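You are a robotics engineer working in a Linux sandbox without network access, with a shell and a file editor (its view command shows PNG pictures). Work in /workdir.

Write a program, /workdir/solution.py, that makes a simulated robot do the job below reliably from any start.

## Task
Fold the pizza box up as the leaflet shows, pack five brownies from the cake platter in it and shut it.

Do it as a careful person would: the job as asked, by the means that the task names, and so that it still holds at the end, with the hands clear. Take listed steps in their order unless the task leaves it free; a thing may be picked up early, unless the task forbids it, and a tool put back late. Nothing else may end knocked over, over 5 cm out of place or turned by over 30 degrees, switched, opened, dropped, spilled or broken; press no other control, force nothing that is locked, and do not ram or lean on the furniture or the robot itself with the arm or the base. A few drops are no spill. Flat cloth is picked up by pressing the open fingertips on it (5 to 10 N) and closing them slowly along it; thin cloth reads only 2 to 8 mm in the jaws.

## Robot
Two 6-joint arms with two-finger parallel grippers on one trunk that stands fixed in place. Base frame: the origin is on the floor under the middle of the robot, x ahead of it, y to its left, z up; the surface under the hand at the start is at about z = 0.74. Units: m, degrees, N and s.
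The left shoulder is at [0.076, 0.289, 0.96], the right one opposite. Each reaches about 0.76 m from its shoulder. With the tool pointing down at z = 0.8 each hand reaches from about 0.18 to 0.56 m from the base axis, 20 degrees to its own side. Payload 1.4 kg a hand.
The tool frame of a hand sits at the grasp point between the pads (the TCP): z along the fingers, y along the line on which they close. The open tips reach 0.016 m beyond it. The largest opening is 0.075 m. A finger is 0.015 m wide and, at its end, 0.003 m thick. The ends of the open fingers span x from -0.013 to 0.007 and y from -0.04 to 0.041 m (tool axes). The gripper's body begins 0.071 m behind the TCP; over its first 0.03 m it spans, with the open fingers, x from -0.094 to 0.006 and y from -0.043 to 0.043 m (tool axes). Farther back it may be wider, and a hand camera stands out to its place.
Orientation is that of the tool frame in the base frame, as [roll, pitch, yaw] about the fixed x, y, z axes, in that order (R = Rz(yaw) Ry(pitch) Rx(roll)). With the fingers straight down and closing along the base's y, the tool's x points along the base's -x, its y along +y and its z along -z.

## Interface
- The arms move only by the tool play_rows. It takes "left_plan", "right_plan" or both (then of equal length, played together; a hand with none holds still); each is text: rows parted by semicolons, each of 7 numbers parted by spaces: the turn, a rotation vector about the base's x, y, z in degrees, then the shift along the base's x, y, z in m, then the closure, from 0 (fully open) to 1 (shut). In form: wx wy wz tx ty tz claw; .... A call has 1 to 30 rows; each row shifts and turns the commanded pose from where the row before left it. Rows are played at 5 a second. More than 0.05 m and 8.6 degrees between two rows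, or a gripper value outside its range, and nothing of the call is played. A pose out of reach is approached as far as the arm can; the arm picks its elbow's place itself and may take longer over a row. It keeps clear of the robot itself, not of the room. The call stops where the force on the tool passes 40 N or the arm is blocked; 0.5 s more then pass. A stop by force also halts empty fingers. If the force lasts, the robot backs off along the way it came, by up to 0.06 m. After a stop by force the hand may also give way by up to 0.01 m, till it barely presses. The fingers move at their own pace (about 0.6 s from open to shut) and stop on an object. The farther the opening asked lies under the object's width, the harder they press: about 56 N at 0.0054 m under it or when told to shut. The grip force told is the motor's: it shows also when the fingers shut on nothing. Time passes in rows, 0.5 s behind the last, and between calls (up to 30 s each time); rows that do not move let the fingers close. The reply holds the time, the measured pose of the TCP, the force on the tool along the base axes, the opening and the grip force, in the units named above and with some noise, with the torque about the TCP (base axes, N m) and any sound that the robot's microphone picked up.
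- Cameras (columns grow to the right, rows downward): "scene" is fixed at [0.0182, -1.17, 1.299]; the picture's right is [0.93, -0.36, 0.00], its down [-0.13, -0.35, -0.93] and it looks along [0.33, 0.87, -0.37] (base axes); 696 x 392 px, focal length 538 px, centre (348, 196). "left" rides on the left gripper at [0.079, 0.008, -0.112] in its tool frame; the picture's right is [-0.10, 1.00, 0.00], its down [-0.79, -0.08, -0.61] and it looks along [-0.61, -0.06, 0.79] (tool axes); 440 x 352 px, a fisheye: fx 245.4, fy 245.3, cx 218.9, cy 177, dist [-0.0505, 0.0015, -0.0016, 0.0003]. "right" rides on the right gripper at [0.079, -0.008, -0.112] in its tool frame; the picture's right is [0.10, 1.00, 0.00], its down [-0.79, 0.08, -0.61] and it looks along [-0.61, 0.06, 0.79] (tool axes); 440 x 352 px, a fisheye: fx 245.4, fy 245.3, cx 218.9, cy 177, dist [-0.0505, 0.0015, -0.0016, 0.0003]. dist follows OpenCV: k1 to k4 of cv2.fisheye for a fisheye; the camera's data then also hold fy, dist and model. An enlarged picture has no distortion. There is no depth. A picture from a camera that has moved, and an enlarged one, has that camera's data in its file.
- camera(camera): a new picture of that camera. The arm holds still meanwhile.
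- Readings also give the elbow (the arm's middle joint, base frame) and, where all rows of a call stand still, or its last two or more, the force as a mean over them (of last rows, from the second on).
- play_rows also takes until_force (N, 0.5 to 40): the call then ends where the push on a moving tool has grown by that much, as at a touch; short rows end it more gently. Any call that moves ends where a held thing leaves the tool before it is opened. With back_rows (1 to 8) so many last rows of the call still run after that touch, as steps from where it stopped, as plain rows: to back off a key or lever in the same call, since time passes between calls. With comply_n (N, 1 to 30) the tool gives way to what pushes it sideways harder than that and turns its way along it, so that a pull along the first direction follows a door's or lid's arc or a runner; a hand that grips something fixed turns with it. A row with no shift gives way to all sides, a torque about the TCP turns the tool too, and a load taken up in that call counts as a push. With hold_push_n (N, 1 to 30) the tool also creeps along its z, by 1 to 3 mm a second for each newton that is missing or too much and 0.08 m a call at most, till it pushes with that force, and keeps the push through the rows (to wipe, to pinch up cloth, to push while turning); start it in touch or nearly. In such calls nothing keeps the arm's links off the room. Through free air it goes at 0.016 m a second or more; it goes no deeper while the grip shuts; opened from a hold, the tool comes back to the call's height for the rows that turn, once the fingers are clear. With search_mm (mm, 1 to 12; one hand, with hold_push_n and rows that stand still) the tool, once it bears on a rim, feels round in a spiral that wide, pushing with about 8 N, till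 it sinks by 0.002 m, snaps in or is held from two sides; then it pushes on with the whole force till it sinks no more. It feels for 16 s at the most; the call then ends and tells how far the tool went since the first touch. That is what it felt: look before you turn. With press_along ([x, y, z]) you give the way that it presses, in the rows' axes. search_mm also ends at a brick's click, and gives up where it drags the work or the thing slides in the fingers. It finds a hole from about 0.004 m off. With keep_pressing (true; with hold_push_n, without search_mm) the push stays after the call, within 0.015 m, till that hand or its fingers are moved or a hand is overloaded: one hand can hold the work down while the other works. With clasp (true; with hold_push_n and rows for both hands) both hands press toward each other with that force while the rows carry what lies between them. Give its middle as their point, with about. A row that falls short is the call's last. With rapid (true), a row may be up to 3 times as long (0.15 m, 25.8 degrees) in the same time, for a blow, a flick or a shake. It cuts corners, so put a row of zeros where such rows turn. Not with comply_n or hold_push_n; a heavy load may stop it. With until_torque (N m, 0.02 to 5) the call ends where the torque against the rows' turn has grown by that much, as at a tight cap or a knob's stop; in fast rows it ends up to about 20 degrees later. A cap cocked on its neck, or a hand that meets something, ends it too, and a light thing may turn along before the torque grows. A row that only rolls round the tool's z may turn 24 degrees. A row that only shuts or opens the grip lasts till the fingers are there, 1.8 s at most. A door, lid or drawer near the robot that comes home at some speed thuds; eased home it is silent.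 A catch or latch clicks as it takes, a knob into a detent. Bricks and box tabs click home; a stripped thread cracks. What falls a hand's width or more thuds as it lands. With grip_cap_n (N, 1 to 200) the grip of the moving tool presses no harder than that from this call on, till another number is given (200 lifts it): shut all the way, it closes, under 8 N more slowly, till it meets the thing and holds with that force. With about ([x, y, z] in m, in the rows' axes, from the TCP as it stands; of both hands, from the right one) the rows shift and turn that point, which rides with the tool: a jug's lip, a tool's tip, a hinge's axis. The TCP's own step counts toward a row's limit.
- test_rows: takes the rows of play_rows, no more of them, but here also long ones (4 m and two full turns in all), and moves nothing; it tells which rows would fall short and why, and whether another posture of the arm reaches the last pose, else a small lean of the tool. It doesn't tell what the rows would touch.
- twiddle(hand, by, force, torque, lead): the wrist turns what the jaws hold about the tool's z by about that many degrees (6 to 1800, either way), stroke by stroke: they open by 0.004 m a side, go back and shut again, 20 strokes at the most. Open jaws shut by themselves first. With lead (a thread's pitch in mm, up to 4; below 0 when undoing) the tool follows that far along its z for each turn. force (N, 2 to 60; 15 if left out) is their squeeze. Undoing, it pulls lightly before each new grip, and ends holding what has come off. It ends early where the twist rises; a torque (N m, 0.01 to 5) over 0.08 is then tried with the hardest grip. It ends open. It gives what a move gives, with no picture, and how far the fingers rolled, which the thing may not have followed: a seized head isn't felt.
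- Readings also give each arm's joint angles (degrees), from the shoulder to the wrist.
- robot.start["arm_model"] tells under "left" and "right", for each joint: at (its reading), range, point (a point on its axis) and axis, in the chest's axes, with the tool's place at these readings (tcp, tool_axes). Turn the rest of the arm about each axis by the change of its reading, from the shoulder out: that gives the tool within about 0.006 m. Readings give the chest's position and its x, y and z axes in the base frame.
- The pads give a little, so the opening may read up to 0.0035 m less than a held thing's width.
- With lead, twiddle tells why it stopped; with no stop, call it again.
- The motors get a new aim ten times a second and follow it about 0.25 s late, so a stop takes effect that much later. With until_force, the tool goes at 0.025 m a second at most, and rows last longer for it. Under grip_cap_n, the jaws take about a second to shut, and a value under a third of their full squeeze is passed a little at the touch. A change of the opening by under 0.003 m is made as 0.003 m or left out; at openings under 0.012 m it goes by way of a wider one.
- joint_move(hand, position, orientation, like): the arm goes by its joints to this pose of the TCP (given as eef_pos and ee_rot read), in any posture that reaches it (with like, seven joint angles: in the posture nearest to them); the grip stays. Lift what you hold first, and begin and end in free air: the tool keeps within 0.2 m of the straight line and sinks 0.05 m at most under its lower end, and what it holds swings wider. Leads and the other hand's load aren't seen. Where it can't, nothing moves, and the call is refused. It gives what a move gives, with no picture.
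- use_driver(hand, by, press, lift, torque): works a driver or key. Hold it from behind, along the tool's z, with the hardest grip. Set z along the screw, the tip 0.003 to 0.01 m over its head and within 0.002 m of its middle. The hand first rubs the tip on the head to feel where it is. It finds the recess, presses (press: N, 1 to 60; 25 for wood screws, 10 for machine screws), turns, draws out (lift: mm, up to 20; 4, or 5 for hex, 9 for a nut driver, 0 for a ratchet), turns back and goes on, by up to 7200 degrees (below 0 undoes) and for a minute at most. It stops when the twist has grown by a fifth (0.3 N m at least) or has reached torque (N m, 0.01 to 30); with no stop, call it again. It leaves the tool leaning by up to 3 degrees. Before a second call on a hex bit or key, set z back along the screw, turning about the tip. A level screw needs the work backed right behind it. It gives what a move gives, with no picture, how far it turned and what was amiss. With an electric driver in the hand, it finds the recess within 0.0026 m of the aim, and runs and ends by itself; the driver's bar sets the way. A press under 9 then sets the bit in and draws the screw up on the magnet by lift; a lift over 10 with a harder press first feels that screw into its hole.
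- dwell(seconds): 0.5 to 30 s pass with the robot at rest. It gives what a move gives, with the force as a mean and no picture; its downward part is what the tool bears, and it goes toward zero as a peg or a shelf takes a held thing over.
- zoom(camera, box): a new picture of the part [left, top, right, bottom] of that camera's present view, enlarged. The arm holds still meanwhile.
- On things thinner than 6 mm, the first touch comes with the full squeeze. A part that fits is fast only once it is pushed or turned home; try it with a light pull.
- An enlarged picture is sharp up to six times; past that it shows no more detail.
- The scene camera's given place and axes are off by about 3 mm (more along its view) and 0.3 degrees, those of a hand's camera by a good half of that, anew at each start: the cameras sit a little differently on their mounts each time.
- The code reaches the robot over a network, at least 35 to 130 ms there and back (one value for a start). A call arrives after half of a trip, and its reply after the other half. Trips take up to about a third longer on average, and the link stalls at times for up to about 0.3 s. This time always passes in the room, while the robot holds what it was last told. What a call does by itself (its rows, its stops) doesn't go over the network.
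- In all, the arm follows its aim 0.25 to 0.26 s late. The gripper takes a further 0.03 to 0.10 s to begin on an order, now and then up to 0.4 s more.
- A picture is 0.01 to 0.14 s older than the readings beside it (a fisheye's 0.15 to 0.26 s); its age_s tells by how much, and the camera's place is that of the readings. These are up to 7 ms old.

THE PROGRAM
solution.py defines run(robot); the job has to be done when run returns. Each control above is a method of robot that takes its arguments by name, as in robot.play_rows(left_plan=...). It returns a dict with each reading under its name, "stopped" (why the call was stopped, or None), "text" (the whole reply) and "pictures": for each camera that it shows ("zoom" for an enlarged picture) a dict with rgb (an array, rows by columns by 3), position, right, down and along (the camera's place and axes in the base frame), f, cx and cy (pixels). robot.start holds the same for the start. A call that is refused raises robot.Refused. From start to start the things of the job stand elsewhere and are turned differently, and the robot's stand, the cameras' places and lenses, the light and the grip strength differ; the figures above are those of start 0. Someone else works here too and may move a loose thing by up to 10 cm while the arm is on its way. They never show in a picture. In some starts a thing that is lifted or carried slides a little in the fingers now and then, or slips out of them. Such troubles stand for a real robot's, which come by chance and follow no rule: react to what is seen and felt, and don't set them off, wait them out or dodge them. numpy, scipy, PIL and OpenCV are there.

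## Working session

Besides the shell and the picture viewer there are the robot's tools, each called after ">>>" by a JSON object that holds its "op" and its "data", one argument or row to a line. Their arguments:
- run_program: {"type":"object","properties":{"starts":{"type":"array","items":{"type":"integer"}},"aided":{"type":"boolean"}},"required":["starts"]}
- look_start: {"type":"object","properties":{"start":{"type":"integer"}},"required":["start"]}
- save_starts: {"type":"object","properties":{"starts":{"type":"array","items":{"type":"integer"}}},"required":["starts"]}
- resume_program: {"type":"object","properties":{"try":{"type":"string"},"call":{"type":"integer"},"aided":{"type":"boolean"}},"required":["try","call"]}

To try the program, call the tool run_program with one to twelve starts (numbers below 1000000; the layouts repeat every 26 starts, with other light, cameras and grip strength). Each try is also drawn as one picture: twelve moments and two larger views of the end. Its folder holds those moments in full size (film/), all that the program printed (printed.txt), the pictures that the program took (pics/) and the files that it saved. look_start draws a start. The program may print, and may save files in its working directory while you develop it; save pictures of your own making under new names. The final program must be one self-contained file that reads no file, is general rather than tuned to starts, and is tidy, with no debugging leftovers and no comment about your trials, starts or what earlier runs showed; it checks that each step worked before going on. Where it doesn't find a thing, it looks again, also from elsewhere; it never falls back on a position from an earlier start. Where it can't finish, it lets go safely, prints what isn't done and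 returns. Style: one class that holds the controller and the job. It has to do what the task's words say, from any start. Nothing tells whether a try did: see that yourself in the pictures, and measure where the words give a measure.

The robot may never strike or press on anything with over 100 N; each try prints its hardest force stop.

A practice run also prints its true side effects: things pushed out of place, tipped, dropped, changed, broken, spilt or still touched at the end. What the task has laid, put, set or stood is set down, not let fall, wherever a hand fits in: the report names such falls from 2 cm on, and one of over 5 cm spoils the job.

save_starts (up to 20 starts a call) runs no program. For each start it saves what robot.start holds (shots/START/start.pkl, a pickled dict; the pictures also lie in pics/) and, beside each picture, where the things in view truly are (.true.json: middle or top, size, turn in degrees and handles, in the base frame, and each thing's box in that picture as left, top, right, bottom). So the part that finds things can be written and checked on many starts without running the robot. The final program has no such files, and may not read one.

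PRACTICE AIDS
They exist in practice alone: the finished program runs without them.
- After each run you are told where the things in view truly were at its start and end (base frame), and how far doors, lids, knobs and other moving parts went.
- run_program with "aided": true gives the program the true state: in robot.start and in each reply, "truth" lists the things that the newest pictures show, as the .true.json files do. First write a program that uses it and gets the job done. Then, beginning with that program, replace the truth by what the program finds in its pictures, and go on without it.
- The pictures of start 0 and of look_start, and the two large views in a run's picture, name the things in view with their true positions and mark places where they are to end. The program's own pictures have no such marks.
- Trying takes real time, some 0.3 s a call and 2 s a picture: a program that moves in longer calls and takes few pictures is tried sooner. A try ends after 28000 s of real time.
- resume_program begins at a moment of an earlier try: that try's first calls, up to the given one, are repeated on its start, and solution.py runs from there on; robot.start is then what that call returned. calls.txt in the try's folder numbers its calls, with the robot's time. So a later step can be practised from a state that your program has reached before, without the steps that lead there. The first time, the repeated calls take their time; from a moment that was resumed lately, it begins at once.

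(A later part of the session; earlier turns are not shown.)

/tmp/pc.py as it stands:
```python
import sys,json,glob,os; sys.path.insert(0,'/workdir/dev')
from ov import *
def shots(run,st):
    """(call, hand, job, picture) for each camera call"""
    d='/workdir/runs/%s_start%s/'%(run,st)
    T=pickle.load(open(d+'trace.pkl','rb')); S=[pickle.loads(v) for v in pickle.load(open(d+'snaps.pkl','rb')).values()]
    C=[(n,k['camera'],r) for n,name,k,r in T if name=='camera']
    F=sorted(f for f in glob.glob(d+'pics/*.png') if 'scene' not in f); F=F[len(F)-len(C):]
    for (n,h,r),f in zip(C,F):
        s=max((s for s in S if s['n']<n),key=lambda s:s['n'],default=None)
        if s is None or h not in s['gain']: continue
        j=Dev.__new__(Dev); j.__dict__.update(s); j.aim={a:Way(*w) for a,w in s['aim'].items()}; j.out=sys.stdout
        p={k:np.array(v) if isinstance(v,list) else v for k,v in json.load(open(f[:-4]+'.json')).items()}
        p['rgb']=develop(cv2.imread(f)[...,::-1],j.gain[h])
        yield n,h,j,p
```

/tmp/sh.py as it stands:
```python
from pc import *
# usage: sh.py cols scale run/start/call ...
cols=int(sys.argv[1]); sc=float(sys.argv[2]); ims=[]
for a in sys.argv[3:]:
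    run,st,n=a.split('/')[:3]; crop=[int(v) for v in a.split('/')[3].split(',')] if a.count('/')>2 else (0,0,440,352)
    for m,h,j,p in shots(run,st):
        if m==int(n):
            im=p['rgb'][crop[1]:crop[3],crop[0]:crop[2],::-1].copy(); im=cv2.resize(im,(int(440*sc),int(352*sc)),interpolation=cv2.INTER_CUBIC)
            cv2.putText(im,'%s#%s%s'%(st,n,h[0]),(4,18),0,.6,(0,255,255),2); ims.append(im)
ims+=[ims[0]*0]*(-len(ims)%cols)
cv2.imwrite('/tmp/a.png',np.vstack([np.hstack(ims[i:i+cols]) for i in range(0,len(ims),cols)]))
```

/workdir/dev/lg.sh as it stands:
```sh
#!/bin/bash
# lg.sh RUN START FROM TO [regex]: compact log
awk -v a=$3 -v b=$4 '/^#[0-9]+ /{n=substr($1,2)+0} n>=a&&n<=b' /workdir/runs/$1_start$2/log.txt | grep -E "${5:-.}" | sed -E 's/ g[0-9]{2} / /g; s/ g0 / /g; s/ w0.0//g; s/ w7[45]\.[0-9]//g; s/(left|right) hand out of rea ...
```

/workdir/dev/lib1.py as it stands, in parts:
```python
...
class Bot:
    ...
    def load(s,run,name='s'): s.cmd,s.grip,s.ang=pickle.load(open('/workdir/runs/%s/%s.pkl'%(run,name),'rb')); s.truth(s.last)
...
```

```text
truly, at the start (base frame, m): pizza box middle [0.474, 0.182, 0.741], turned 177.0 degrees; brownie middle [0.665, -0.1, 0.757], turned -87.0 degrees; pizza box inside top [0.474, 0.181, 0.743], turned 177.0 degrees; brownie middle [0.666, -0.022, 0.757], turned -88.0 degrees; brownie middle [0.665, 0.055, 0.757], turned -91.0 degrees; brownie middle [0.664, 0.133, 0.757], turned -92.0 degrees; brownie middle [0.666, 0.21, 0.757], turned -87.0 degrees; pizza box right side middle [0.352, 0.188, 0.741], turned to 0.0 degrees (shut 90.0, open 0.0); pizza box right back ear middle [0.346, 0.062, 0.741], turned to 0.0 degrees (shut 90.0, open 0.0); pizza box right front ear middle [0.359, 0.316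, 0.741], turned to -0.0 degrees (shut 90.0, open 0.0); pizza box back wall middle [0.468, 0.055, 0.741], turned to -0.0 degrees (shut 90.0, open 0.0); pizza box right lid wing middle [0.35, -0.065, 0.741], turned to 0.0 degrees (shut 90.0, open 0.0); pizza box front wall middle [0.48, 0.309, 0.741], turned to -0.0 degrees (shut 90.0, open 0.0); pizza box wall top middle [0.482, 0.338, 0.741], turned to -0.0 degrees (shut 90.0, open 0.0); pizza box lid middle [0.462, -0.067, 0.741], turned to 0.0 degrees (shut 90.0, open 0.0); pizza box inner wall middle [0.483, 0.367, 0.741], turned to 0.0 degrees (shut 90.0, open 0.0)
truly, at the end (base frame, m): pizza box middle [0.364, 0.162, 0.741], turned -180.0 degrees; brownie middle [0.423, 0.134, 0.753], turned 29.0 degrees; pizza box inside top [0.364, 0.16, 0.743], turned -180.0 degrees; brownie middle [0.313, 0.136, 0.753], turned -17.0 degrees; brownie middle [0.401, 0.176, 0.753], turned -151.0 degrees; brownie middle [0.325, 0.182, 0.753], turned 163.0 degrees; brownie middle [0.382, 0.231, 0.753], turned -90.0 degrees; pizza box wall top middle [0.363, 0.26, 0.793], turned to 79.9 degrees (shut 90.0, open 0.0); pizza box front wall middle [0.363, 0.264, 0.767], turned to 89.5 degrees (shut 90.0, open 0.0); pizza box inner wall middle [0.363, 0.257, 0.769], turned to 99.1 degrees (shut 90.0, open 0.0); pizza box right side middle [0.266, 0.161, 0.767], turned to 88.6 degrees (shut 90.0, open 0.0); pizza box lid flap middle [0.365, -0.069, 0.933], turned to 75.0 degrees (shut 90.0, open 0.0); pizza box left side middle [0.461, 0.162, 0.767], turned to 88.6 degrees (shut 90.0, open 0.0); pizza box lid middle [0.364, -0.037, 0.834], turned to 51.5 degrees (shut 90.0, open 0.0); pizza box right lid wing middle [0.273, -0.022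, 0.847], turned to 91.7 degrees (shut 90.0, open 0.0); pizza box right back ear middle [0.295, 0.07, 0.768], turned to 103.5 degrees (shut 90.0, open 0.0)
truly, parts that move: pizza box right side turns from 90 (shut) to 0 (open) degrees: 0 at the start, 0 to 160.2 on the way, 88.6 at the end; pizza box right back ear turns from 90 (shut) to 0 (open) degrees: 0 at the start, -75.8 to 172 on the way, 103.5 at the end; pizza box right front ear turns from 90 (shut) to 0 (open) degrees: -0 at the start, -75.9 to 133.7 on the way, 89.9 at the end; pizza box back wall turns from 90 (shut) to 0 (open) degrees: -0 at the start, -1.7 to 2.9 on the way, 2.9 at the end; pizza box right lid wing turns from 90 (shut) to 0 (open) degrees: 0 at the start, 0 to 155.9 on the way, 91.7 at the end; pizza box front wall turns from 90 (shut) to 0 (open) degrees: -0 at the start, -0.1 to 92.1 on the way, 89.5 at the end; pizza box wall top turns from 90 (shut) to 0 (open) degrees: -0 at the start, -1.1 to 90.2 on the way, 79.9 at the end; pizza box lid turns from 90 (shut) to 0 (open) degrees: 0 at the start, -1.8 to 126.4 on the way, 51.5 at the end
stage1 #17 t22; stage2 #85 t161; stage3 #105 t203; stage4 #142 t279; roll #209 t430; stage5 #236 t481; stage6 #319 t689; stage7 #450 t890; GIVEUP the flap does not go in
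MARK stop #491 t981 nS=89 nBE=104 nFE=90 BW=3 nW=92 FW=90 WT=80 L=78 IW=99 FL=77 fBE=103 fS=90 fFE=90 fW=96; MARK end #494 t987 nS=89 nBE=104 nFE=90 BW=3 nW=92 FW=90 WT=80 L=52 IW=99 FL=75 fBE=103 fS=89 fFE=90 fW=96;

start 42: the program ran to its end; ended at 920 s after 460 calls; force stops 2, the hardest at 53 N; side effects: none; picture: runs/102_start42/film.png
truly, at the start (base frame, m): pizza box middle [0.37, 0.018, 0.741], turned -167.0 degrees; brownie middle [0.614, 0.083, 0.757], turned -92.0 degrees; pizza box inside top [0.37, 0.017, 0.743], turned -167.0 degrees; brownie middle [0.615, -0.15, 0.757], turned -87.0 degrees; brownie middle [0.616, 0.16, 0.757], turned -87.0 degrees; brownie middle [0.616, -0.072, 0.757], turned -88.0 degrees; brownie middle [0.615, 0.005, 0.757], turned -91.0 degrees; pizza box right front ear middle [0.223, 0.116, 0.741], turned to -0.0 degrees (shut 90.0, open 0.0); pizza box front wall middle [0.342, 0.143, 0.741], turned to -0.0 degrees (shut 90.0, open 0.0); pizza box wall top middle [0.336, 0.171, 0.741], turned to -0.0 degrees (shut 90.0, open 0.0); pizza box right side middle [0.251, -0.009, 0.741], turned to -0.0 degrees (shut 90.0, open 0.0); pizza box inner wall middle [0.329, 0.198, 0.741], turned to 0.0 degrees (shut 90.0, open 0.0); pizza box right lid wing middle [0.316, -0.253, 0.741], turned to 0.0 degrees (shut 90.0, open 0.0); pizza box lid flap middle [0.451, -0.339, 0.741], turned to 0.0 degrees (shut 90.0, open 0.0); pizza box left front ear middle [0.461, 0.17, 0.741], turned to -0.0 degrees (shut 90.0, open 0.0); pizza box right back ear middle [0.279, -0.132, 0.741], turned to 0.0 degrees (shut 90.0, open 0.0)
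truly, at the end (base frame, m): pizza box wall top middle [0.36, 0.242, 0.793], turned to 87.1 degrees (shut 90.0, open 0.0); pizza box front wall middle [0.36, 0.245, 0.767], turned to 89.4 degrees (shut 90.0, open 0.0); pizza box inner wall middle [0.36, 0.238, 0.768], turned to 92.1 degrees (shut 90.0, open 0.0); pizza box lid flap middle [0.36, 0.234, 0.765], turned to 86.5 degrees (shut 90.0, open 0.0); pizza box lid middle [0.357, 0.137, 0.789], turned to 93.4 degrees (shut 90.0, open 0.0); pizza box right side middle [0.26, 0.146, 0.767], turned to 89.9 degrees (shut 90.0, open 0.0); pizza box right lid wing middle [0.265, 0.142, 0.769], turned to 91.1 degrees (shut 90.0, open 0.0); pizza box left side middle [0.453, 0.14, 0.767], turned to 90.0 degrees (shut 90.0, open 0.0)
truly, parts that move: pizza box right front ear turns from 90 (shut) to 0 (open) degrees: -0 at the start, -78.1 to 132.8 on the way, 89.6 at the end; pizza box front wall turns from 90 (shut) to 0 (open) degrees: -0 at the start, -0.1 to 90.6 on the way, 89.4 at the end; pizza box wall top turns from 90 (shut) to 0 (open) degrees: -0 at the start, -0.3 to 90.4 on the way, 87.1 at the end; pizza box right side turns from 90 (shut) to 0 (open) degrees: -0 at the start, -0 to 160.8 on the way, 89.9 at the end; pizza box inner wall turns from 90 (shut) to 0 (open) degrees: 0 at the start, 0 to 128.2 on the way, 92.1 at the end; pizza box right lid wing turns from 90 (shut) to 0 (open) degrees: 0 at the start, 0 to 155.1 on the way, 91.1 at the end; pizza box lid flap turns from 90 (shut) to 0 (open) degrees: 0 at the start, -25.9 to 134.7 on the way, 86.5 at the end; pizza box left front ear turns from 90 (shut) to 0 (open) degrees: -0 at the start, -60.1 to 130.3 on the way, 89.6 at the end
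stage1 #17 t22; stage2 #141 t254; stage3 #159 t293; stage4 #193 t366; roll #234 t462; stage5 #246 t491; stage6 #327 t692; stage7 #432 t856; stage8 #458 t916; MARK stop #458 t916 nFE=90 FW=89 WT=87 nS=90 IW=92 nW=91 FL=86 fFE=90 nBE=102 L=93 BW=88 fS=90 fBE=103 fW=94; MARK end #460 t920 nFE=90 FW=89 WT=87 nS=90 IW=92 nW=91 FL=86 fFE=90 nBE=102 L=93 BW=88 fS=90 fBE=103 fW=94;

start 45: the program ran to its end; ended at 843 s after 417 calls; force stops 3, the hardest at 49 N; side effects: none; picture: runs/102_start45/film.png
truly, at the start (base frame, m): pizza box middle [0.327, -0.082, 0.741], turned 174.0 degrees; brownie middle [0.566, -0.122, 0.757], turned -88.0 degrees; pizza box inside top [0.327, -0.084, 0.743], turned 174.0 degrees; brownie middle [0.565, -0.2, 0.757], turned -87.0 degrees; brownie middle [0.566, 0.11, 0.757], turned -87.0 degrees; brownie middle [0.564, 0.033, 0.757], turned -92.0 degrees; brownie middle [0.565, -0.045, 0.757], turned -91.0 degrees; pizza box inner wall middle [0.347, 0.101, 0.741], turned to 0.0 degrees (shut 90.0, open 0.0); pizza box wall top middle [0.344, 0.073, 0.741], turned to -0.0 degrees (shut 90.0, open 0.0); pizza box back wall middle [0.314, -0.209, 0.741], turned to -0.0 degrees (shut 90.0, open 0.0); pizza box front wall middle [0.341, 0.044, 0.741], turned to -0.0 degrees (shut 90.0, open 0.0); pizza box left back ear middle [0.435, -0.221, 0.741], turned to 0.0 degrees (shut 90.0, open 0.0); pizza box right front ear middle [0.219, 0.057, 0.741], turned to -0.0 degrees (shut 90.0, open 0.0); pizza box left side middle [0.449, -0.095, 0.741], turned to 0.0 degrees (shut 90.0, open 0.0); pizza box right back ear middle [0.193, -0.196, 0.741], turned to 0.0 degrees (shut 90.0, open 0.0); pizza box left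 front ear middle [0.462, 0.032, 0.741], turned to -0.0 degrees (shut 90.0, open 0.0)
truly, at the end (base frame, m): pizza box wall top middle [0.362, 0.249, 0.793], turned to 85.5 degrees (shut 90.0, open 0.0); pizza box front wall middle [0.362, 0.252, 0.767], turned to 89.5 degrees (shut 90.0, open 0.0); pizza box inner wall middle [0.362, 0.245, 0.768], turned to 93.7 degrees (shut 90.0, open 0.0); pizza box lid flap middle [0.362, 0.241, 0.765], turned to 86.3 degrees (shut 90.0, open 0.0); pizza box lid middle [0.358, 0.144, 0.789], turned to 93.6 degrees (shut 90.0, open 0.0); pizza box right side middle [0.261, 0.155, 0.767], turned to 89.7 degrees (shut 90.0, open 0.0); pizza box right lid wing middle [0.267, 0.151, 0.769], turned to 92.4 degrees (shut 90.0, open 0.0); pizza box left side middle [0.454, 0.147, 0.767], turned to 90.4 degrees (shut 90.0, open 0.0); yellow t-shirt middle [0.673, 0.409, 0.773], its own corners (two of the hem, then the upper outer ends) [[0.658, 0.366, 0.741], [0.653, 0.42, 0.741], [0.654, 0.508, 0.741], [0.725, 0.364, 0.741]], the middle of its top edge [0.675, 0.439, 0.797], 19% lying open; folded teal t-shirt middle [0.665, -0.38, 0.771], turned -89.0 degrees
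truly, parts that move: pizza box inner wall turns from 90 (shut) to 0 (open) degrees: 0 at the start, 0 to 139.4 on the way, 93.7 at the end; pizza box wall top turns from 90 (shut) to 0 (open) degrees: -0 at the start, -0.5 to 88 on the way, 85.5 at the end; pizza box back wall turns from 90 (shut) to 0 (open) degrees: -0 at the start, -1.9 to 90.8 on the way, 88.4 at the end; pizza box front wall turns from 90 (shut) to 0 (open) degrees: -0 at the start, -0.1 to 90.7 on the way, 89.5 at the end; pizza box left back ear turns from 90 (shut) to 0 (open) degrees: 0 at the start, -62.3 to 172 on the way, 102.5 at the end; pizza box right front ear turns from 90 (shut) to 0 (open) degrees: -0 at the start, -77.5 to 129.2 on the way, 89.6 at the end; pizza box left side turns from 90 (shut) to 0 (open) degrees: 0 at the start, 0 to 155.9 on the way, 90.4 at the end; pizza box right back ear turns from 90 (shut) to 0 (open) degrees: 0 at the start, -77.4 to 172 on the way, 98.7 at the end
stage1 #17 t22; stage2 #90 t164; stage3 #109 t202; stage4 #142 t274; roll #185 t373; stage5 #200 t408; stage6 #283 t616; stage7 #387 t777; stage8 #415 t839; MARK stop #415 t839 IW=94 WT=86 BW=88 FW=90 fBE=102 nFE=90 fS=90 nBE=99 fFE=90 FL=86 L=94 fW=94 nW=92 nS=90; MARK end #417 t843 IW=94 WT=86 BW=88 FW=90 fBE=102 nFE=90 fS=90 nBE=99 fFE=90 FL=86 L=94 fW=94 nW=92 nS=90;

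start 47: the program ran to its end; ended at 858 s after 417 calls; force stops 3, the hardest at 50 N; side effects: none; picture: runs/102_start47/film.png
truly, at the start (base frame, m): pizza box middle [0.449, -0.026, 0.741], turned -179.0 degrees; brownie middle [0.664, -0.017, 0.757], turned -92.0 degrees; pizza box inside top [0.449, -0.028, 0.743], turned -179.0 degrees; brownie middle [0.666, 0.06, 0.757], turned -87.0 degrees; brownie middle [0.665, -0.25, 0.757], turned -87.0 degrees; brownie middle [0.665, -0.095, 0.757], turned -91.0 degrees; brownie middle [0.666, -0.172, 0.757], turned -88.0 degrees; pizza box right back ear middle [0.328, -0.154, 0.741], turned to 0.0 degrees (shut 90.0, open 0.0); pizza box right front ear middle [0.326, 0.1, 0.741], turned to -0.0 degrees (shut 90.0, open 0.0); pizza box right lid wing middle [0.339, -0.28, 0.741], turned to 0.0 degrees (shut 90.0, open 0.0); pizza box right side middle [0.327, -0.028, 0.741], turned to 0.0 degrees (shut 90.0, open 0.0); pizza box back wall middle [0.45, -0.154, 0.741], turned to -0.0 degrees (shut 90.0, open 0.0); pizza box front wall middle [0.448, 0.101, 0.741], turned to -0.0 degrees (shut 90.0, open 0.0); pizza box wall top middle [0.447, 0.13, 0.741], turned to -0.0 degrees (shut 90.0, open 0.0); pizza box lid middle [0.451, -0.276, 0.741], turned to 0.0 degrees (shut 90.0, open 0.0); pizza box inner wall middle [0.447, 0.158, 0.741], turned to 0.0 degrees (shut 90.0, open 0.0)
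truly, at the end (base frame, m): pizza box wall top middle [0.366, 0.248, 0.793], turned to 84.5 degrees (shut 90.0, open 0.0); pizza box front wall middle [0.366, 0.252, 0.767], turned to 89.5 degrees (shut 90.0, open 0.0); pizza box inner wall middle [0.366, 0.245, 0.768], turned to 94.7 degrees (shut 90.0, open 0.0); pizza box lid flap middle [0.366, 0.24, 0.765], turned to 85.8 degrees (shut 90.0, open 0.0); pizza box lid middle [0.366, 0.143, 0.789], turned to 94.0 degrees (shut 90.0, open 0.0); pizza box right side middle [0.269, 0.15, 0.767], turned to 90.4 degrees (shut 90.0, open 0.0); pizza box right lid wing middle [0.275, 0.146, 0.769], turned to 92.4 degrees (shut 90.0, open 0.0); pizza box left side middle [0.462, 0.149, 0.767], turned to 90.5 degrees (shut 90.0, open 0.0)
truly, parts that move: pizza box right back ear turns from 90 (shut) to 0 (open) degrees: 0 at the start, -76 to 172 on the way, 88 at the end; pizza box right front ear turns from 90 (shut) to 0 (open) degrees: -0 at the start, -76.1 to 133 on the way, 89.6 at the end; pizza box right lid wing turns from 90 (shut) to 0 (open) degrees: 0 at the start, 0 to 157.2 on the way, 92.4 at the end; pizza box right side turns from 90 (shut) to 0 (open) degrees: 0 at the start, 0 to 160.3 on the way, 90.4 at the end; pizza box back wall turns from 90 (shut) to 0 (open) degrees: -0 at the start, -0.6 to 21.2 on the way, 21.2 at the end; pizza box front wall turns from 90 (shut) to 0 (open) degrees: -0 at the start, -0.1 to 90.7 on the way, 89.5 at the end; pizza box wall top turns from 90 (shut) to 0 (open) degrees: -0 at the start, -0.1 to 88.1 on the way, 84.5 at the end; pizza box lid turns from 90 (shut) to 0 (open) degrees: 0 at the start, -2 to 94.1 on the way, 94 at the end
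stage1 #17 t22; stage2 #82 t161; stage3 #100 t201; stage4 #134 t274; roll #179 t374; stage5 #194 t408; stage6 #278 t618; stage7 #388 t792; stage8 #415 t854; MARK stop #415 t854 nBE=88 nFE=90 nW=92 nS=90 BW=21 FW=90 WT=84 L=94 IW=95 FL=86 fFE=90 fS=90 fW=93 fBE=98; MARK end #417 t858 nBE=88 nFE=90 nW=92 nS=90 BW=21 FW=90 WT=84 L=94 IW=95 FL=86 fFE=90 fS=90 fW=93 fBE=98;

start 48: the program ran to its end; ended at 951 s after 468 calls; force stops 5, the hardest at 50 N; side effects: none; picture: runs/102_start48/film.png
truly, at the start (base frame, m): pizza box middle [0.32, 0.05, 0.741], turned 170.0 degrees; brownie middle [0.516, 0.11, 0.757], turned -87.0 degrees; pizza box inside top [0.319, 0.048, 0.743], turned 170.0 degrees; brownie middle [0.516, -0.122, 0.757], turned -88.0 degrees; brownie middle [0.515, -0.2, 0.757], turned -87.0 degrees; brownie middle [0.515, -0.045, 0.757], turned -91.0 degrees; brownie middle [0.514, 0.033, 0.757], turned -92.0 degrees; pizza box front wall middle [0.341, 0.175, 0.741], turned to -0.0 degrees (shut 90.0, open 0.0); pizza box wall top middle [0.346, 0.204, 0.741], turned to -0.0 degrees (shut 90.0, open 0.0); pizza box right front ear middle [0.221, 0.196, 0.741], turned to -0.0 degrees (shut 90.0, open 0.0); pizza box inner wall middle [0.351, 0.232, 0.741], turned to 0.0 degrees (shut 90.0, open 0.0); pizza box right side middle [0.199, 0.07, 0.741], turned to 0.0 degrees (shut 90.0, open 0.0); pizza box lid flap middle [0.258, -0.312, 0.741], turned to 0.0 degrees (shut 90.0, open 0.0); pizza box left front ear middle [0.462, 0.155, 0.741], turned to -0.0 degrees (shut 90.0, open 0.0); pizza box left side middle [0.44, 0.029, 0.741], turned to 0.0 degrees (shut 90.0, open 0.0); pizza box back wall middle [0.298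, -0.076, 0.741], turned to -0.0 degrees (shut 90.0, open 0.0)
truly, at the end (base frame, m): pizza box wall top middle [0.362, 0.243, 0.793], turned to 86.9 degrees (shut 90.0, open 0.0); pizza box front wall middle [0.362, 0.246, 0.767], turned to 89.4 degrees (shut 90.0, open 0.0); pizza box inner wall middle [0.362, 0.239, 0.768], turned to 92.3 degrees (shut 90.0, open 0.0); pizza box lid flap middle [0.362, 0.234, 0.765], turned to 86.2 degrees (shut 90.0, open 0.0); pizza box lid middle [0.359, 0.138, 0.789], turned to 93.7 degrees (shut 90.0, open 0.0); pizza box right side middle [0.263, 0.147, 0.767], turned to 90.1 degrees (shut 90.0, open 0.0); pizza box right lid wing middle [0.268, 0.143, 0.769], turned to 91.8 degrees (shut 90.0, open 0.0); yellow t-shirt middle [0.623, 0.409, 0.773], its own corners (two of the hem, then the upper outer ends) [[0.608, 0.366, 0.741], [0.603, 0.42, 0.741], [0.604, 0.508, 0.741], [0.675, 0.364, 0.741]], the middle of its top edge [0.625, 0.439, 0.797], 19% lying open; folded teal t-shirt middle [0.615, -0.379, 0.771], turned -89.0 degrees; pizza box left side middle [0.455, 0.141, 0.767], turned to 90.4 degrees (shut 90.0, open 0.0); folded blue t-shirt middle [0.625, -0.375, 0.75], turned -91.0 degrees
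truly, parts that move: pizza box front wall turns from 90 (shut) to 0 (open) degrees: -0 at the start, -0.1 to 91 on the way, 89.4 at the end; pizza box wall top turns from 90 (shut) to 0 (open) degrees: -0 at the start, -0 to 89.9 on the way, 86.9 at the end; pizza box right front ear turns from 90 (shut) to 0 (open) degrees: -0 at the start, -77.2 to 131.1 on the way, 89.6 at the end; pizza box inner wall turns from 90 (shut) to 0 (open) degrees: 0 at the start, 0 to 138.7 on the way, 92.3 at the end; pizza box right side turns from 90 (shut) to 0 (open) degrees: 0 at the start, 0 to 160.5 on the way, 90.1 at the end; pizza box lid flap turns from 90 (shut) to 0 (open) degrees: 0 at the start, -26 to 136.2 on the way, 86.2 at the end; pizza box left front ear turns from 90 (shut) to 0 (open) degrees: -0 at the start, -60 to 129.6 on the way, 89.6 at the end; pizza box left side turns from 90 (shut) to 0 (open) degrees: 0 at the start, 0 to 156.6 on the way, 90.4 at the end
stage1 #17 t23; stage2 #132 t236; stage3 #164 t298; stage4 #198 t373; roll #237 t466; stage5 #255 t504; stage6 #336 t716; stage7 #439 t884; stage8 #466 t947; MARK stop #466 t947 FW=89 WT=87 nFE=90 IW=92 nS=90 FL=86 fFE=90 fS=90 BW=88 fW=94 nBE=102 fBE=99 L=94 nW=92; MARK end #468 t951 FW=89 WT=87 nFE=90 IW=92 nS=90 FL=86 fFE=90 fS=90 BW=88 fW=94 nBE=102 fBE=99 L=94 nW=92;

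start 50: the program ran to its end; ended at 889 s after 428 calls; force stops 4, the hardest at 53 N; side effects: none; picture: runs/102_start50/film.png
truly, at the start (base frame, m): pizza box middle [0.446, -0.017, 0.741], turned 164.0 degrees; brownie middle [0.666, 0.06, 0.757], turned -87.0 degrees; pizza box inside top [0.446, -0.019, 0.743], turned 164.0 degrees; brownie middle [0.666, -0.172, 0.757], turned -88.0 degrees; brownie middle [0.665, -0.095, 0.757], turned -91.0 degrees; brownie middle [0.664, -0.017, 0.757], turned -92.0 degrees; brownie middle [0.665, -0.25, 0.757], turned -87.0 degrees; pizza box right lid wing middle [0.268, -0.229, 0.741], turned to 0.0 degrees (shut 90.0, open 0.0); pizza box right back ear middle [0.294, -0.105, 0.741], turned to 0.0 degrees (shut 90.0, open 0.0); pizza box right side middle [0.329, 0.017, 0.741], turned to 0.0 degrees (shut 90.0, open 0.0); pizza box lid middle [0.377, -0.256, 0.741], turned to -0.0 degrees (shut 90.0, open 0.0); pizza box right front ear middle [0.364, 0.139, 0.741], turned to -0.0 degrees (shut 90.0, open 0.0); pizza box back wall middle [0.411, -0.139, 0.741], turned to -0.0 degrees (shut 90.0, open 0.0); pizza box lid flap middle [0.344, -0.369, 0.741], turned to 0.0 degrees (shut 90.0, open 0.0); pizza box front wall middle [0.481, 0.105, 0.741], turned to -0.0 degrees (shut 90.0, open 0.0); pizza box left lid wing middle [0.484, -0.291, 0.741], turned to 0.0 degrees (shut 90.0, open 0.0)
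truly, at the end (base frame, m): pizza box wall top middle [0.358, 0.251, 0.793], turned to 82.8 degrees (shut 90.0, open 0.0); pizza box front wall middle [0.358, 0.255, 0.767], turned to 89.5 degrees (shut 90.0, open 0.0); pizza box inner wall middle [0.358, 0.247, 0.768], turned to 96.3 degrees (shut 90.0, open 0.0); pizza box lid middle [0.359, 0.146, 0.789], turned to 93.7 degrees (shut 90.0, open 0.0); pizza box right side middle [0.262, 0.152, 0.767], turned to 90.4 degrees (shut 90.0, open 0.0); pizza box right lid wing middle [0.268, 0.148, 0.769], turned to 92.9 degrees (shut 90.0, open 0.0); pizza box left side middle [0.455, 0.154, 0.767], turned to 90.6 degrees (shut 90.0, open 0.0)
truly, parts that move: pizza box right lid wing turns from 90 (shut) to 0 (open) degrees: 0 at the start, 0 to 158 on the way, 92.9 at the end; pizza box right back ear turns from 90 (shut) to 0 (open) degrees: 0 at the start, -76.3 to 172 on the way, 95.6 at the end; pizza box right side turns from 90 (shut) to 0 (open) degrees: 0 at the start, 0 to 160.3 on the way, 90.4 at the end; pizza box lid turns from 90 (shut) to 0 (open) degrees: -0 at the start, -1.8 to 93.7 on the way, 93.7 at the end; pizza box right front ear turns from 90 (shut) to 0 (open) degrees: -0 at the start, -76.4 to 130.9 on the way, 89.6 at the end; pizza box back wall turns from 90 (shut) to 0 (open) degrees: -0 at the start, -0.2 to 29 on the way, 21.1 at the end; pizza box lid flap turns from 90 (shut) to 0 (open) degrees: 0 at the start, -26.5 to 135.1 on the way, 86.2 at the end; pizza box front wall turns from 90 (shut) to 0 (open) degrees: -0 at the start, -0.1 to 90.7 on the way, 89.5 at the end
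stage1 #17 t23; stage2 #103 t206; stage3 #120 t242; stage4 #154 t315; roll #196 t416; stage5 #210 t446; stage6 #290 t653; stage7 #399 t823; stage8 #426 t885; MARK stop #426 t885 nW=93 nBE=96 nS=90 L=94 nFE=90 BW=21 FL=86 FW=90 fW=95 WT=83 IW=96 fS=91 fBE=103 fFE=90; MARK end #428 t889 nW=93 nBE=96 nS=90 L=94 nFE=90 BW=21 FL=86 FW=90 fW=95 WT=83 IW=96 fS=91 fBE=103 fFE=90;
```

```bash
cd /workdir; for sa in 93:287:389 98:308:430; do IFS=: read s a b <<< "$sa"; echo "== $s"; W=175 dev/lg.sh 102 $s $a $b "set_jaws|place|carry|MISS|stop|limit|block" | sed -E 's/\(the readings are.*//; s/; the commanded pose.*//; s/SEE . ok.*/SEE/' | cut -c1-110; done
```

```text
== 93
#303 set_jaws |r 309,-259,10 w43.5 g2 F0,0,1 
#305 carry |r 159,-48,43 w43.5 g2 F-3,-3,-0 
#306 carry |r 159,-46,80 w43.5 g2 F-1,-0,-1 
#307 carry |r 41,-46,91 w43.5 g2 F-1,-1,-0 
#308 place |r 40,-43,15 w38.9 F-1,-1,2 
#309 place |r 44,-49,15 w32.9 F1,2,4 
#310 set_jaws |r 41,-57,9 w61.8 F1,1,1 
#311 place |r 40,-61,86 w61.8 F-0,-1,-1 
#320 set_jaws |r 308,-184,13 w41.6 g3 F-1,0,0 
#322 carry |r 157,-47,42 w41.6 g3 F-2,-2,-0 
#323 carry |r 159,-44,88 w41.6 g3 F0,1,-1 
#324 carry |r -37,-45,92 w41.6 g3 F2,1,-1 
#325 place |r -40,-42,20 w41.6 g3 F0,-0,1 
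#326 place |r -39,-53,13 w41.6 g3 F-0,2,4 
#327 set_jaws |r -42,-58,9 w61.8 F-1,0,0 
#328 place |r -38,-54,88 w61.8 F1,1,-1 
#342 set_jaws |l 310,-105,8 w41.3 g3 F-2,1,0 
#345 carry |l 160,10,48 w41.3 g3 F-0,-0,-1 
#346 carry |l 159,11,93 w41.3 g3 F1,0,-1 
#347 carry |l 40,9,96 w41.3 g3 F1,-0,-1 
#348 place |l 41,11,17 w41.3 g3 F0,1,-0 
#349 place |l 42,-8,13 w41.3 g3 F1,-0,1 
#350 set_jaws |l 41,-8,13 w62.1 F1,-0,1 
#351 place |l 44,-9,92 w62.1 F-0,-0,-0 
#360 set_jaws |l 306,-26,9 w40.2 g4 F-1,0,2 
#363 carry |l 161,11,43 w40.2 g4 F2,-0,-1 
#364 carry |l 159,12,89 w40.2 g4 F-1,0,-0 
#365 carry |l -39,11,93 w40.2 g4 F1,-0,-0 
#366 place |l -41,12,13 w40.2 g4 F-0,1,2 
#367 place |l -42,-7,10 w40.5 g4 F-0,3,4 
#368 set_jaws |l -40,-8,10 w62.4 F1,-1,-0 
#369 place |l -39,-11,87 w62.4 F0,0,-2 
#378 set_jaws |l 305,50,7 w42.9 g3 F-1,0,1 
#381 carry |l 161,53,43 w42.9 g2 F2,-2,-1 
#382 carry |l 157,55,86 w42.9 g2 F-1,-0,-2 
#383 carry |l 39,53,90 w42.9 g2 F2,0,-1 
#384 place |l 39,55,14 w42.9 g2 F0,-1,2 
#385 place |l 38,43,8 w42.9 g1 F0,0,-0 
#386 set_jaws |l 38,42,8 w61.8 F-0,0,1 
#387 place |l 40,42,86 w61.8 F-0,-0,-1 
== 98
#326 set_jaws |r 306,-260,12 w42.6 g2 F0,-0,2 
#328 carry |r 158,-46,64 w40.3 g4 F-2,-3,-0 
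#329 carry |r 157,-46,85 w40.3 g4 F-0,-0,-2 
#330 carry |r 41,-44,89 w40.3 g4 F0,1,-0 
#331 place |r 42,-42,20 w40.3 g4 F1,0,2 
#332 place |r 43,-52,11 w40.3 g4 F1,2,2 
#333 set_jaws |r 40,-56,7 w62.4 F0,0,1 
#334 place |r 42,-58,87 w62.4 F0,-0,-1 
#345 set_jaws |r 304,-174,13 w42.4 g3 F0,-0,1 
#347 carry |r 159,-47,39 w37.4 g6 F-1,-0,-0 
#348 carry |r 158,-47,84 w37.4 g6 F0,-1,-1 
#349 carry |r -38,-46,92 w37.4 g6 F-1,-1,-0 
#350 place |r -38,-40,21 w33.8 g8 F-1,-1,4 
#351 set_jaws |r -40,-43,14 w62.4 F-0,-0,1 
#352 place |r -39,-43,91 w62.4 F1,-1,-2 
#362 set_jaws |r -36,-38,6 w40.3 g3 F-0,-0,1 
#364 carry |r -38,-43,170 w40.3 g3 F-1,-1,-1 
#365 carry |r -39,-45,91 w40.0 g2 F0,0,0 
#366 place |r -40,-43,10 w40.0 g2 F1,-1,0 
#367 place |r -36,-53,6 w36.1 g4 F2,2,3 
#368 set_jaws |r -38,-55,6 w61.9 F-0,2,2 
#369 place |r -37,-57,84 w61.9 F1,1,-0 
MISS l 6
#383 set_jaws |l 298,-81,14 w41.6 g3 F-2,2,2 
#385 carry |l 160,12,48 w41.6 g3 F1,-0,-1 
#386 carry |l 159,15,92 w41.6 g3 F-1,0,-1 
#387 carry |l 43,10,95 w41.6 g3 F2,1,-1 
#388 place |l 39,12,15 w41.6 g3 F-1,0,0 
#389 place |l 39,-6,12 w41.6 g3 F-0,1,2 
#390 set_jaws |l 38,-5,8 w61.6 F-1,0,0 
#391 place |l 41,-6,89 w61.6 F-0,1,-2 
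#402 set_jaws |l 304,-22,19 w41.9 g2 F1,-1,1 
#404 carry |l 161,10,46 w41.9 g3 F1,-1,1 
#405 carry |l 158,12,88 w41.9 g2 F-1,-0,-1 
#406 carry |l -39,13,94 w41.9 g3 F2,-0,-1 
#407 place |l -38,11,17 w41.9 g2 F0,0,2 
#408 place |l -38,-7,11 w41.9 g3 F0,1,1 
#409 set_jaws |l -39,-7,9 w61.9 F-1,-0,0 
#410 place |l -36,-8,89 w61.9 F-0,1,0 
#419 set_jaws |l 296,60,11 w41.9 g2 F0,0,2 
#422 carry |l 160,56,42 w41.9 g2 F2,1,-2 
#423 carry |l 158,56,89 w41.9 g3 F-0,1,-1 
#424 carry |l 42,57,92 w41.9 g3 F2,-0,-0 
#425 place |l 38,55,13 w41.9 g3 F0,0,-0 
#426 place |l 38,43,9 w41.9 g3 F0,0,0 
#427 set_jaws |l 37,43,8 w61.9 F-0,0,-0 
#428 place |l 38,42,88 w61.9 F-0,1,-2 
```

```bash
cd /workdir; W=200 dev/lg.sh 102 30 236 322 "raise_bac|MARK|fold_ear SEE|peer|twist.*BW|crease|press_wal.*BW" | sed -E 's/FW~.*BW~/BW~/; s/fS~.*fBE~/fBE~/; s/nS~.*nBE~/nBE~/' | cut -c1-150
```

```text
MARK stage5 #236 nS=90 nBE=96 nFE=90 FW=90 WT=89 IW=90 fBE=97 fS=81 fFE=90
#247 crease fBE=172 |r 68,-59,28 F-3,-2,1 
#254 crease nBE=172 WT=89 |r -83,-55,25 F2,0,-0 
#264 raise_bac |r 9,-318,254 F0,0,0 
#268 raise_bac L=-2 |r -20,-350,-59 F-0,-0,1 
#269 raise_bac B356,171,2.0 tilt1 L=14 |l -16,101,15 w9.0 F-0,1,0 |r -19,-292,145 F-0,-1,0 
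#271 raise_bac B356,172,2.0 L=94 |r -19,-61,183 F-0,-1,-0 
#272 raise_bac L=37 |r -19,-373,97 F-1,1,0 
#274 raise_bac SEE r ok 0.92 120 est 349,157,0.4 BW~40(-0)±2 L~-1(37)±2 fBE~103(103)±3 nBE~103(103)±4
#277 peer |r 161,-303,215 F-0,0,-0 OOR 4 0.01
#278 peer |r 158,-301,215 F-2,-1,-0 OOR 4 0.005
#279 peer SEE r ok 0.75 224 est 357,303,-21.9 BW~40(-0)±2 L~-1(37)±2 fBE~103(103)±4 nBE~103(103)±5
#285 crease B357,312,-20.0 tilt13 IW=95 WT=86 FL=-21 fW=163 L=25 |r 68,-293,92 w2.2 F1,-2,1 
#290 peer |r -150,-263,257 F1,-1,-0 
#291 peer SEE r ok 0.81 248 est 367,253,-10.3 BW~20(-0)±3 L~-1(31)±3 FL~-0(-9)±0 fBE~103(103)±4 fW~95(96)±7 nBE~10
#295 crease B357,258,-8.0 tilt13 nW=156 FL=-23 |r -65,-288,92 w3.6 F-3,-4,-0 
#300 peer |r -35,-412,139 F-1,2,0 
#301 peer SEE r ok 0.54 105 est 349,135,8.1 BW~22(-0)±2 L~2(21)±2 FL~-0(-11)±0 fBE~103(103)±4 fW~83(96)±3 nBE~103(
#305 crease B359,142,8.0 tilt7 IW=96 FL=135 WT=84 L=18 |r 3,-307,97 w2.1 F-1,1,0 
#313 press_wal SEE l ok 0.97 151 est 360,121,-0.6 BW~25(-0)±7 L~0(18)±5 FL~75(77)±7 fBE~103(103)±5 fW~83(96)±3 nS~91(90)±1 nFE~81(90)±4 nBE
MARK stage6 #319 nS=90 nBE=103 nFE=90 nW=92 FW=90 WT=86 L=18 IW=94 FL=77 fBE=103 fS=90 fFE=90 fW=96
```

```bash
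cd /workdir; python3 - <<'EOF'
import pickle,numpy as np
for s,ns in ((93,range(302,311)),(98,list(range(326,331))+list(range(344,352)))):
  T=pickle.load(open('/workdir/runs/102_start%d/trace.pkl'%s,'rb'))
  for n,name,k,r in T:
    if n in ns and name=='play_rows':
        rows=[x.split() for x in k['right_plan'].split(';')]
        print(s,n,len(rows),'claw',sorted({x[6] for x in rows}),{a:b for a,b in k.items() if 'plan' not in a},'w',r['right_grip_width'],'g',r['right_gripper_force'],r['stopped'], r.get('text','')[:0], 't',r['time_s'])
EOF
grep -n "def gripping" -A4 src/*.py
```

```text
93 302 5 claw ['0.06667'] {} w 0.0691 g 0.2 None  t 648.6
93 303 5 claw ['1.00000'] {'grip_cap_n': 2.8} w 0.0435 g 1.8 None  t 651.6
93 304 4 claw ['1.00000'] {} w 0.0435 g 1.7 None  t 652.9
93 305 9 claw ['1.00000'] {} w 0.0435 g 2.1 None  t 655.3
93 306 4 claw ['1.00000'] {} w 0.0435 g 2.0 None  t 656.7
93 307 16 claw ['1.00000'] {} w 0.0435 g 1.8 None  t 660.5
93 308 7 claw ['1.00000'] {} w 0.0389 g 10.6 None  t 663.0
93 309 5 claw ['1.00000'] {} w 0.0329 g 18.8 None  t 665.0
93 310 5 claw ['0.17333'] {'grip_cap_n': 2.8} w 0.0618 g 0.1 None  t 666.8
98 326 5 claw ['1.00000'] {'grip_cap_n': 2.8} w 0.0426 g 2.3 None  t 693.6
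98 327 4 claw ['1.00000'] {} w 0.0426 g 1.7 None  t 694.9
98 328 9 claw ['1.00000'] {} w 0.0403 g 4.1 None  t 697.5
98 329 4 claw ['1.00000'] {} w 0.0403 g 4.1 None  t 698.8
98 330 10 claw ['1.00000'] {} w 0.0403 g 4.5 None  t 701.4
98 344 5 claw ['0.06667'] {} w 0.0705 g 0.0 None  t 719.7
98 345 5 claw ['1.00000'] {'grip_cap_n': 2.8} w 0.0424 g 2.7 None  t 722.6
98 346 4 claw ['1.00000'] {} w 0.0374 g 6.1 None  t 724.6
98 347 7 claw ['1.00000'] {} w 0.0374 g 5.8 None  t 726.6
98 348 4 claw ['1.00000'] {} w 0.0374 g 5.6 None  t 728.0
98 349 17 claw ['1.00000'] {} w 0.0374 g 5.8 None  t 731.9
98 350 7 claw ['1.00000'] {} w 0.0338 g 7.9 None  t 734.4
98 351 5 claw ['0.17333'] {'grip_cap_n': 2.8} w 0.0624 g 0.1 None  t 736.1
src/b_see.py:22:def gripping(way):
src/b_see.py-23-    return way._replace(width=0)
src/b_see.py-24-
src/b_see.py-25-
src/b_see.py-26-def lifted(way, height):
```

```bash
cd /tmp; python3 sh.py 3 1.2 102/30/274 102/30/279 102/30/313 102/30/256 102/45/238 102/47/233 2>&1 | tail -3; cd /workdir; grep -h "raise_bac.*SEE" runs/102_start4[57]/log.txt | cut -c1-60
```

```text
#239 t487 raise_bac:1603  SEE r ok 0.88 137  est 356,162,0.8
#231 t486 raise_bac:1603  SEE r ok 0.99 161  est 358,165,0.5
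```

View /tmp/a.png

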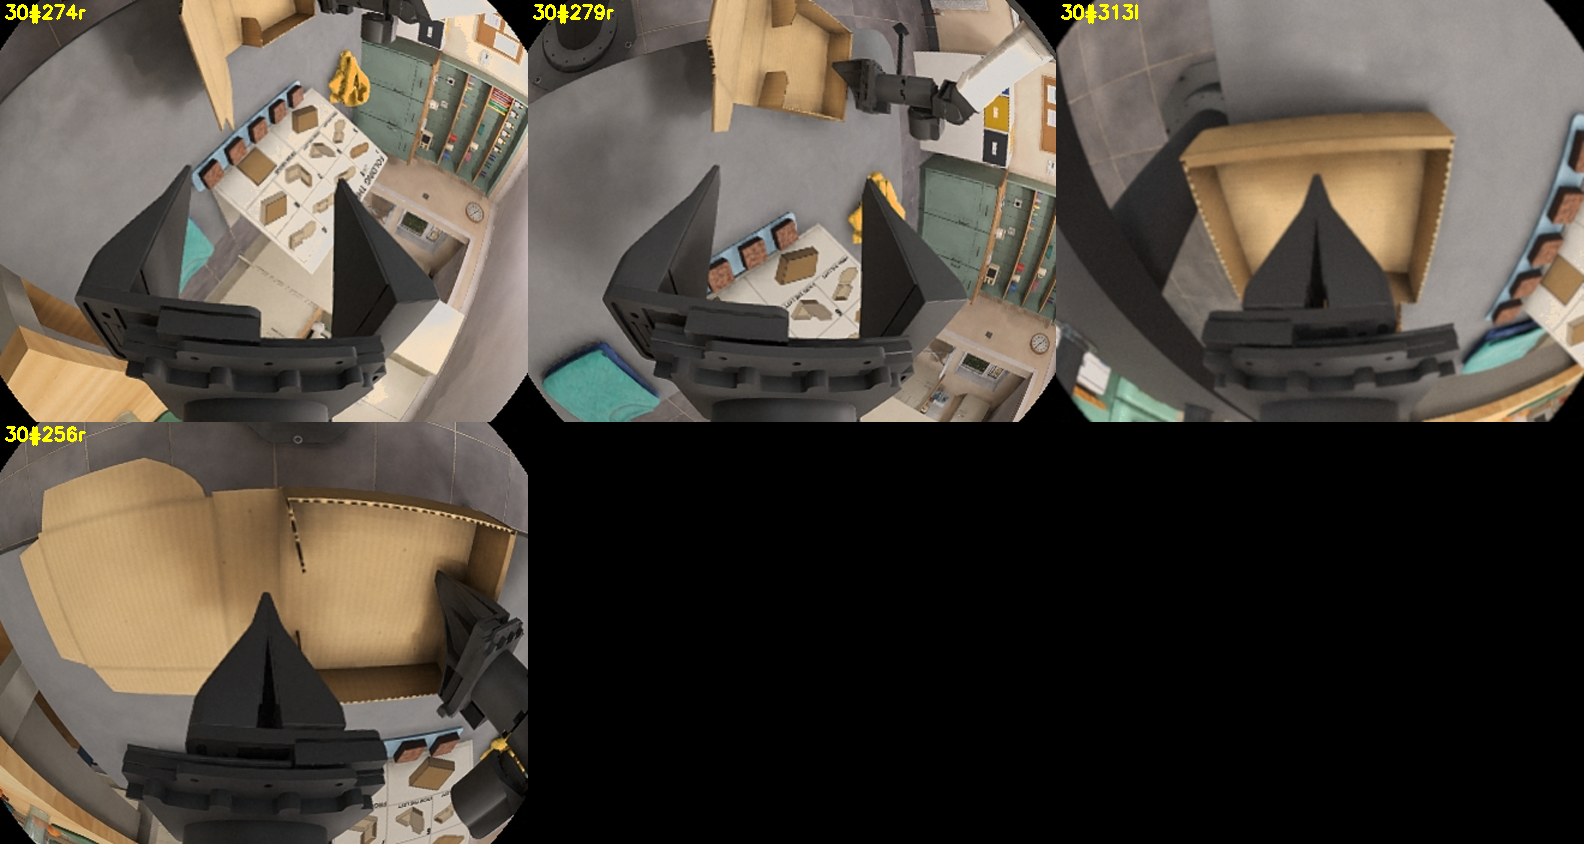

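```bash
cd /workdir; grep -h "raise_bac" runs/10[012]_start*/log.txt runs/09[5-9]_start*/log.txt | grep -E "\|r -?[0-9]+,-(2[6-9][0-9]|3[01][0-9]|[5-7][0-9]),1[0-9][0-9]" | sed -E 's/^#[0-9]+ t[0-9]+ raise_bac:[0-9]+ //; s/ w[0-9.]+ g[0-9]+//g; s/B[0-9]+,[0-9]+,[-0-9.]+ //; s/\|l [^|]*//' | paste - - | cut -c1-150 | head -50; W=170 dev/lg.sh 102 30 256 274 | sed -E 's/SEE . ok.*/SEE/'
```

```text
tilt3 FL=1 L=13 |r -24,-289,139 F0,-2,1 	tilt1 L=16 |r -24,-62,177 F0,-2,0 
tilt3 L=13 |r -21,-291,139 F-0,-1,-1 	tilt2 L=18 |r -21,-61,180 F-0,-2,-0 
tilt4 L=13 |r -19,-291,143 F0,-2,0 	tilt2 L=15 |r -17,-62,182 F-0,-2,1 
tilt2 L=13 |r -18,-292,143 F-0,-1,1 	L=16 |r -18,-62,184 F-1,-3,1 
tilt3 FW=90 L=13 |r -19,-291,143 F0,-1,1 	tilt1 L=17 |r -22,-60,182 F-2,-1,0 
tilt4 L=13 |r -20,-290,142 F-0,-2,2 	tilt2 L=14 |r -21,-60,182 F-1,-1,0 
tilt4 L=13 |r -21,-290,142 F0,0,-0 	tilt2 L=18 |r -22,-60,181 F-1,-2,-0 
tilt4 L=13 |r -21,-292,139 F0,-0,0 	tilt2 L=17 |r -23,-61,180 F-1,-2,1 
tilt3 L=13 |r -22,-291,138 F-0,-1,1 	L=18 |r -23,-58,180 F-1,-2,2 
tilt4 L=13 |r -22,-290,141 F-1,-1,0 	tilt2 L=18 |r -23,-59,181 F-1,-2,1 
tilt3 L=13 |r -20,-292,143 F-1,-0,1 	tilt1 L=15 |r -22,-61,182 F-1,-2,0 
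tilt5 FW=90 FL=1 L=38 |r -18,-292,139 F-0,-2,-1 	tilt1 L=14 |r -19,-292,145 F-0,-1,0 
L=94 |r -19,-61,183 F-0,-1,-0 	tilt3 L=13 |r -22,-291,142 F-1,-1,1 
tilt1 L=18 |r -20,-61,181 F-1,-2,0 	tilt2 L=13 |r -17,-292,146 F-0,-2,0 
tilt1  |r -20,-62,184 F-0,-2,-0 	tilt3 L=13 |r -21,-290,138 F0,-1,0 
tilt1 L=17 |r -20,-62,179 F-1,-3,-0 	tilt4 L=13 |r -17,-291,144 F-1,-1,1 
tilt2 L=16 |r -18,-60,184 F-1,-2,1 	tilt3 FW=90 L=13 |r -20,-291,140 F0,-2,0 
tilt2 L=17 |r -21,-60,182 F-1,-2,1 	tilt3 FW=90 L=13 |r -21,-291,140 F-1,-1,0 
tilt1 L=16 |r -21,-61,181 F-1,-2,0 	tilt4 FW=90 L=13 |r -20,-291,140 F1,-2,-1 
tilt2 L=19 |r -21,-60,182 F-1,-1,2 	tilt3 L=13 |r -21,-291,139 F-1,-2,0 
L=18 |r -21,-60,180 F-1,-3,1 	tilt3 L=13 |r -18,-290,142 F-0,-0,0 
tilt1 L=16 |r -19,-59,181 F-1,-2,0 	tilt4 L=13 |r -19,-292,144 F-1,-2,-0 
tilt2 L=18 |r -21,-62,183 F-2,-4,0 	tilt3 FW=90 L=13 |r -23,-289,141 F0,-0,-0 
tilt1 L=17 |r -24,-59,181 F-1,-2,0 	tilt3 L=13 |r -21,-291,141 F0,-1,0 
tilt1 L=18 |r -22,-60,181 F-1,-2,1 	tilt3 L=13 |r -20,-291,139 F-1,-1,-0 
tilt1 L=18 |r -21,-60,179 F-1,-2,1 	tilt3 L=13 |r -20,-293,142 F0,-1,-0 
tilt1 L=15 |r -22,-63,183 F-1,-2,1 	tilt3 L=13 |r -20,-292,141 F0,-1,-0 
tilt1 L=18 |r -21,-61,181 F-0,-2,0 	tilt3 L=13 |r -20,-291,140 F-0,0,-1 
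tilt1 L=17 |r -20,-61,179 F-0,-2,1 	tilt1 FW=90 L=14 |r -19,-292,142 F-0,-2,0 
 |r -21,-61,180 F0,-2,-0 	tilt3 FW=90 FL=1 L=13 |r -20,-294,141 F0,-0,0 
tilt1 L=16 |r -21,-63,180 F-1,-3,0 	tilt3 L=13 |r -21,-290,143 F0,-2,0 
tilt1 L=18 |r -23,-59,182 F-0,-1,1 	tilt4 FW=90 L=13 |r -22,-292,141 F0,-1,0 
tilt1 L=17 |r -23,-61,180 F-1,-2,1 	tilt3 L=13 |r -20,-291,143 F0,-1,0 
tilt1 L=16 |r -22,-61,181 F-1,-3,1 	tilt3 L=14 |r -20,-292,141 F-1,-1,-1 
tilt1 L=18 |r -19,-62,180 F-1,-2,1 	tilt3 FL=1 L=13 |r -21,-291,139 F1,-1,-0 
tilt2 L=17 |r -23,-62,178 F-0,-2,0 	tilt3 L=13 |r -22,-290,141 F0,-1,-0 
tilt1 L=19 |r -23,-59,182 F-1,-3,2 	tilt3 L=13 |r -19,-292,140 F-0,0,-1 
tilt1 L=16 |r -21,-62,180 F-1,-2,1 	tilt3 FW=90 L=13 |r -21,-290,142 F-1,-0,0 
tilt1 L=16 |r -22,-61,181 F-1,-2,0 	tilt4 L=13 |r -22,-291,142 F0,-1,-0 
tilt2 L=18 |r -22,-61,182 F-1,-2,0 	tilt1 FW=90 L=14 |r -19,-292,143 F1,-2,0 
L=15 |r -22,-61,181 F-1,-2,-0 	tilt4 L=13 |r -19,-293,141 F-1,-0,-1 
tilt2 L=18 |r -21,-63,181 F-1,-2,1 	tilt3 FW=90 L=13 |r -23,-292,142 F-1,-0,0 
tilt1 L=17 |r -22,-60,181 F-0,-2,0 	tilt3 L=13 |r -20,-292,140 F-1,-1,-0 
tilt1 L=18 |r -21,-62,180 F-1,-2,0 	tilt3 L=13 |r -20,-290,143 F-0,-1,0 
tilt1 L=17 |r -20,-60,182 F-2,-2,1 	tilt4 FW=90 L=13 |r -22,-292,142 F0,-1,-1 
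tilt2 L=17 |r -23,-62,181 F-0,-3,1 	tilt3 FL=1 L=13 |r -21,-293,140 F0,-1,0 
tilt2 L=18 |r -21,-62,180 F0,-2,0 	tilt1 L=14 |r -18,-291,142 F-0,-3,1 
L=93 |r -22,-61,180 F-1,-2,1 	tilt4 L=13 |r -23,-291,141 F0,-1,0 
tilt2 L=18 |r -23,-60,180 F-1,-3,0 	tilt3 FW=90 FL=1 L=16 |r -22,-292,135 F0,-2,0 
tilt1 L=102 |r -24,-62,173 F-0,-2,0 	tilt4 L=13 |r -21,-291,142 F0,-1,-0 
#256 fold_ear SEE
#257 let_go |l -22,57,102 F1,-1,-1 
#258 park |r -61,-449,218 F-1,1,-1 
#259 take_box |l -16,101,100 w44.9 F1,1,-0 
#260 take_box SEE
#261 take_box |l -16,99,67 w44.9 F-1,0,1 
#262 take_box |l -15,98,18 w44.9 F1,0,0 
#263 take_box B369,8,0.0 IW=92 |l -16,98,16 w9.0 F1,-1,1 
#264 raise_bac |r 9,-318,254 F0,0,0 
#265 present B356,188,1.0 tilt30 IW=93 WT=88 |l -17,99,24 w9.0 F-1,-1,-0 
#266 present B356,187,1.0 tilt30 |l -16,97,24 w9.0 F-0,0,-0 
#267 hold_stil B355,184,1.0 tilt31 |l -16,99,15 w9.0 F-0,-1,1 
#268 raise_bac L=-2 |r -20,-350,-59 F-0,-0,1 
#269 raise_bac B356,171,2.0 tilt1 L=14 |l -16,101,15 w9.0 F-0,1,0 |r -19,-292,145 F-0,-1,0 
#270 hold_stil |l -16,101,16 w9.0 F0,-1,14 
#271 raise_bac B356,172,2.0 L=94 |r -19,-61,183 F-0,-1,-0 
#272 raise_bac L=37 |r -19,-373,97 F-1,1,0 
#273 stand_bac |r -18,-399,313 F-1,1,-1 
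#274 raise_bac SEE
```

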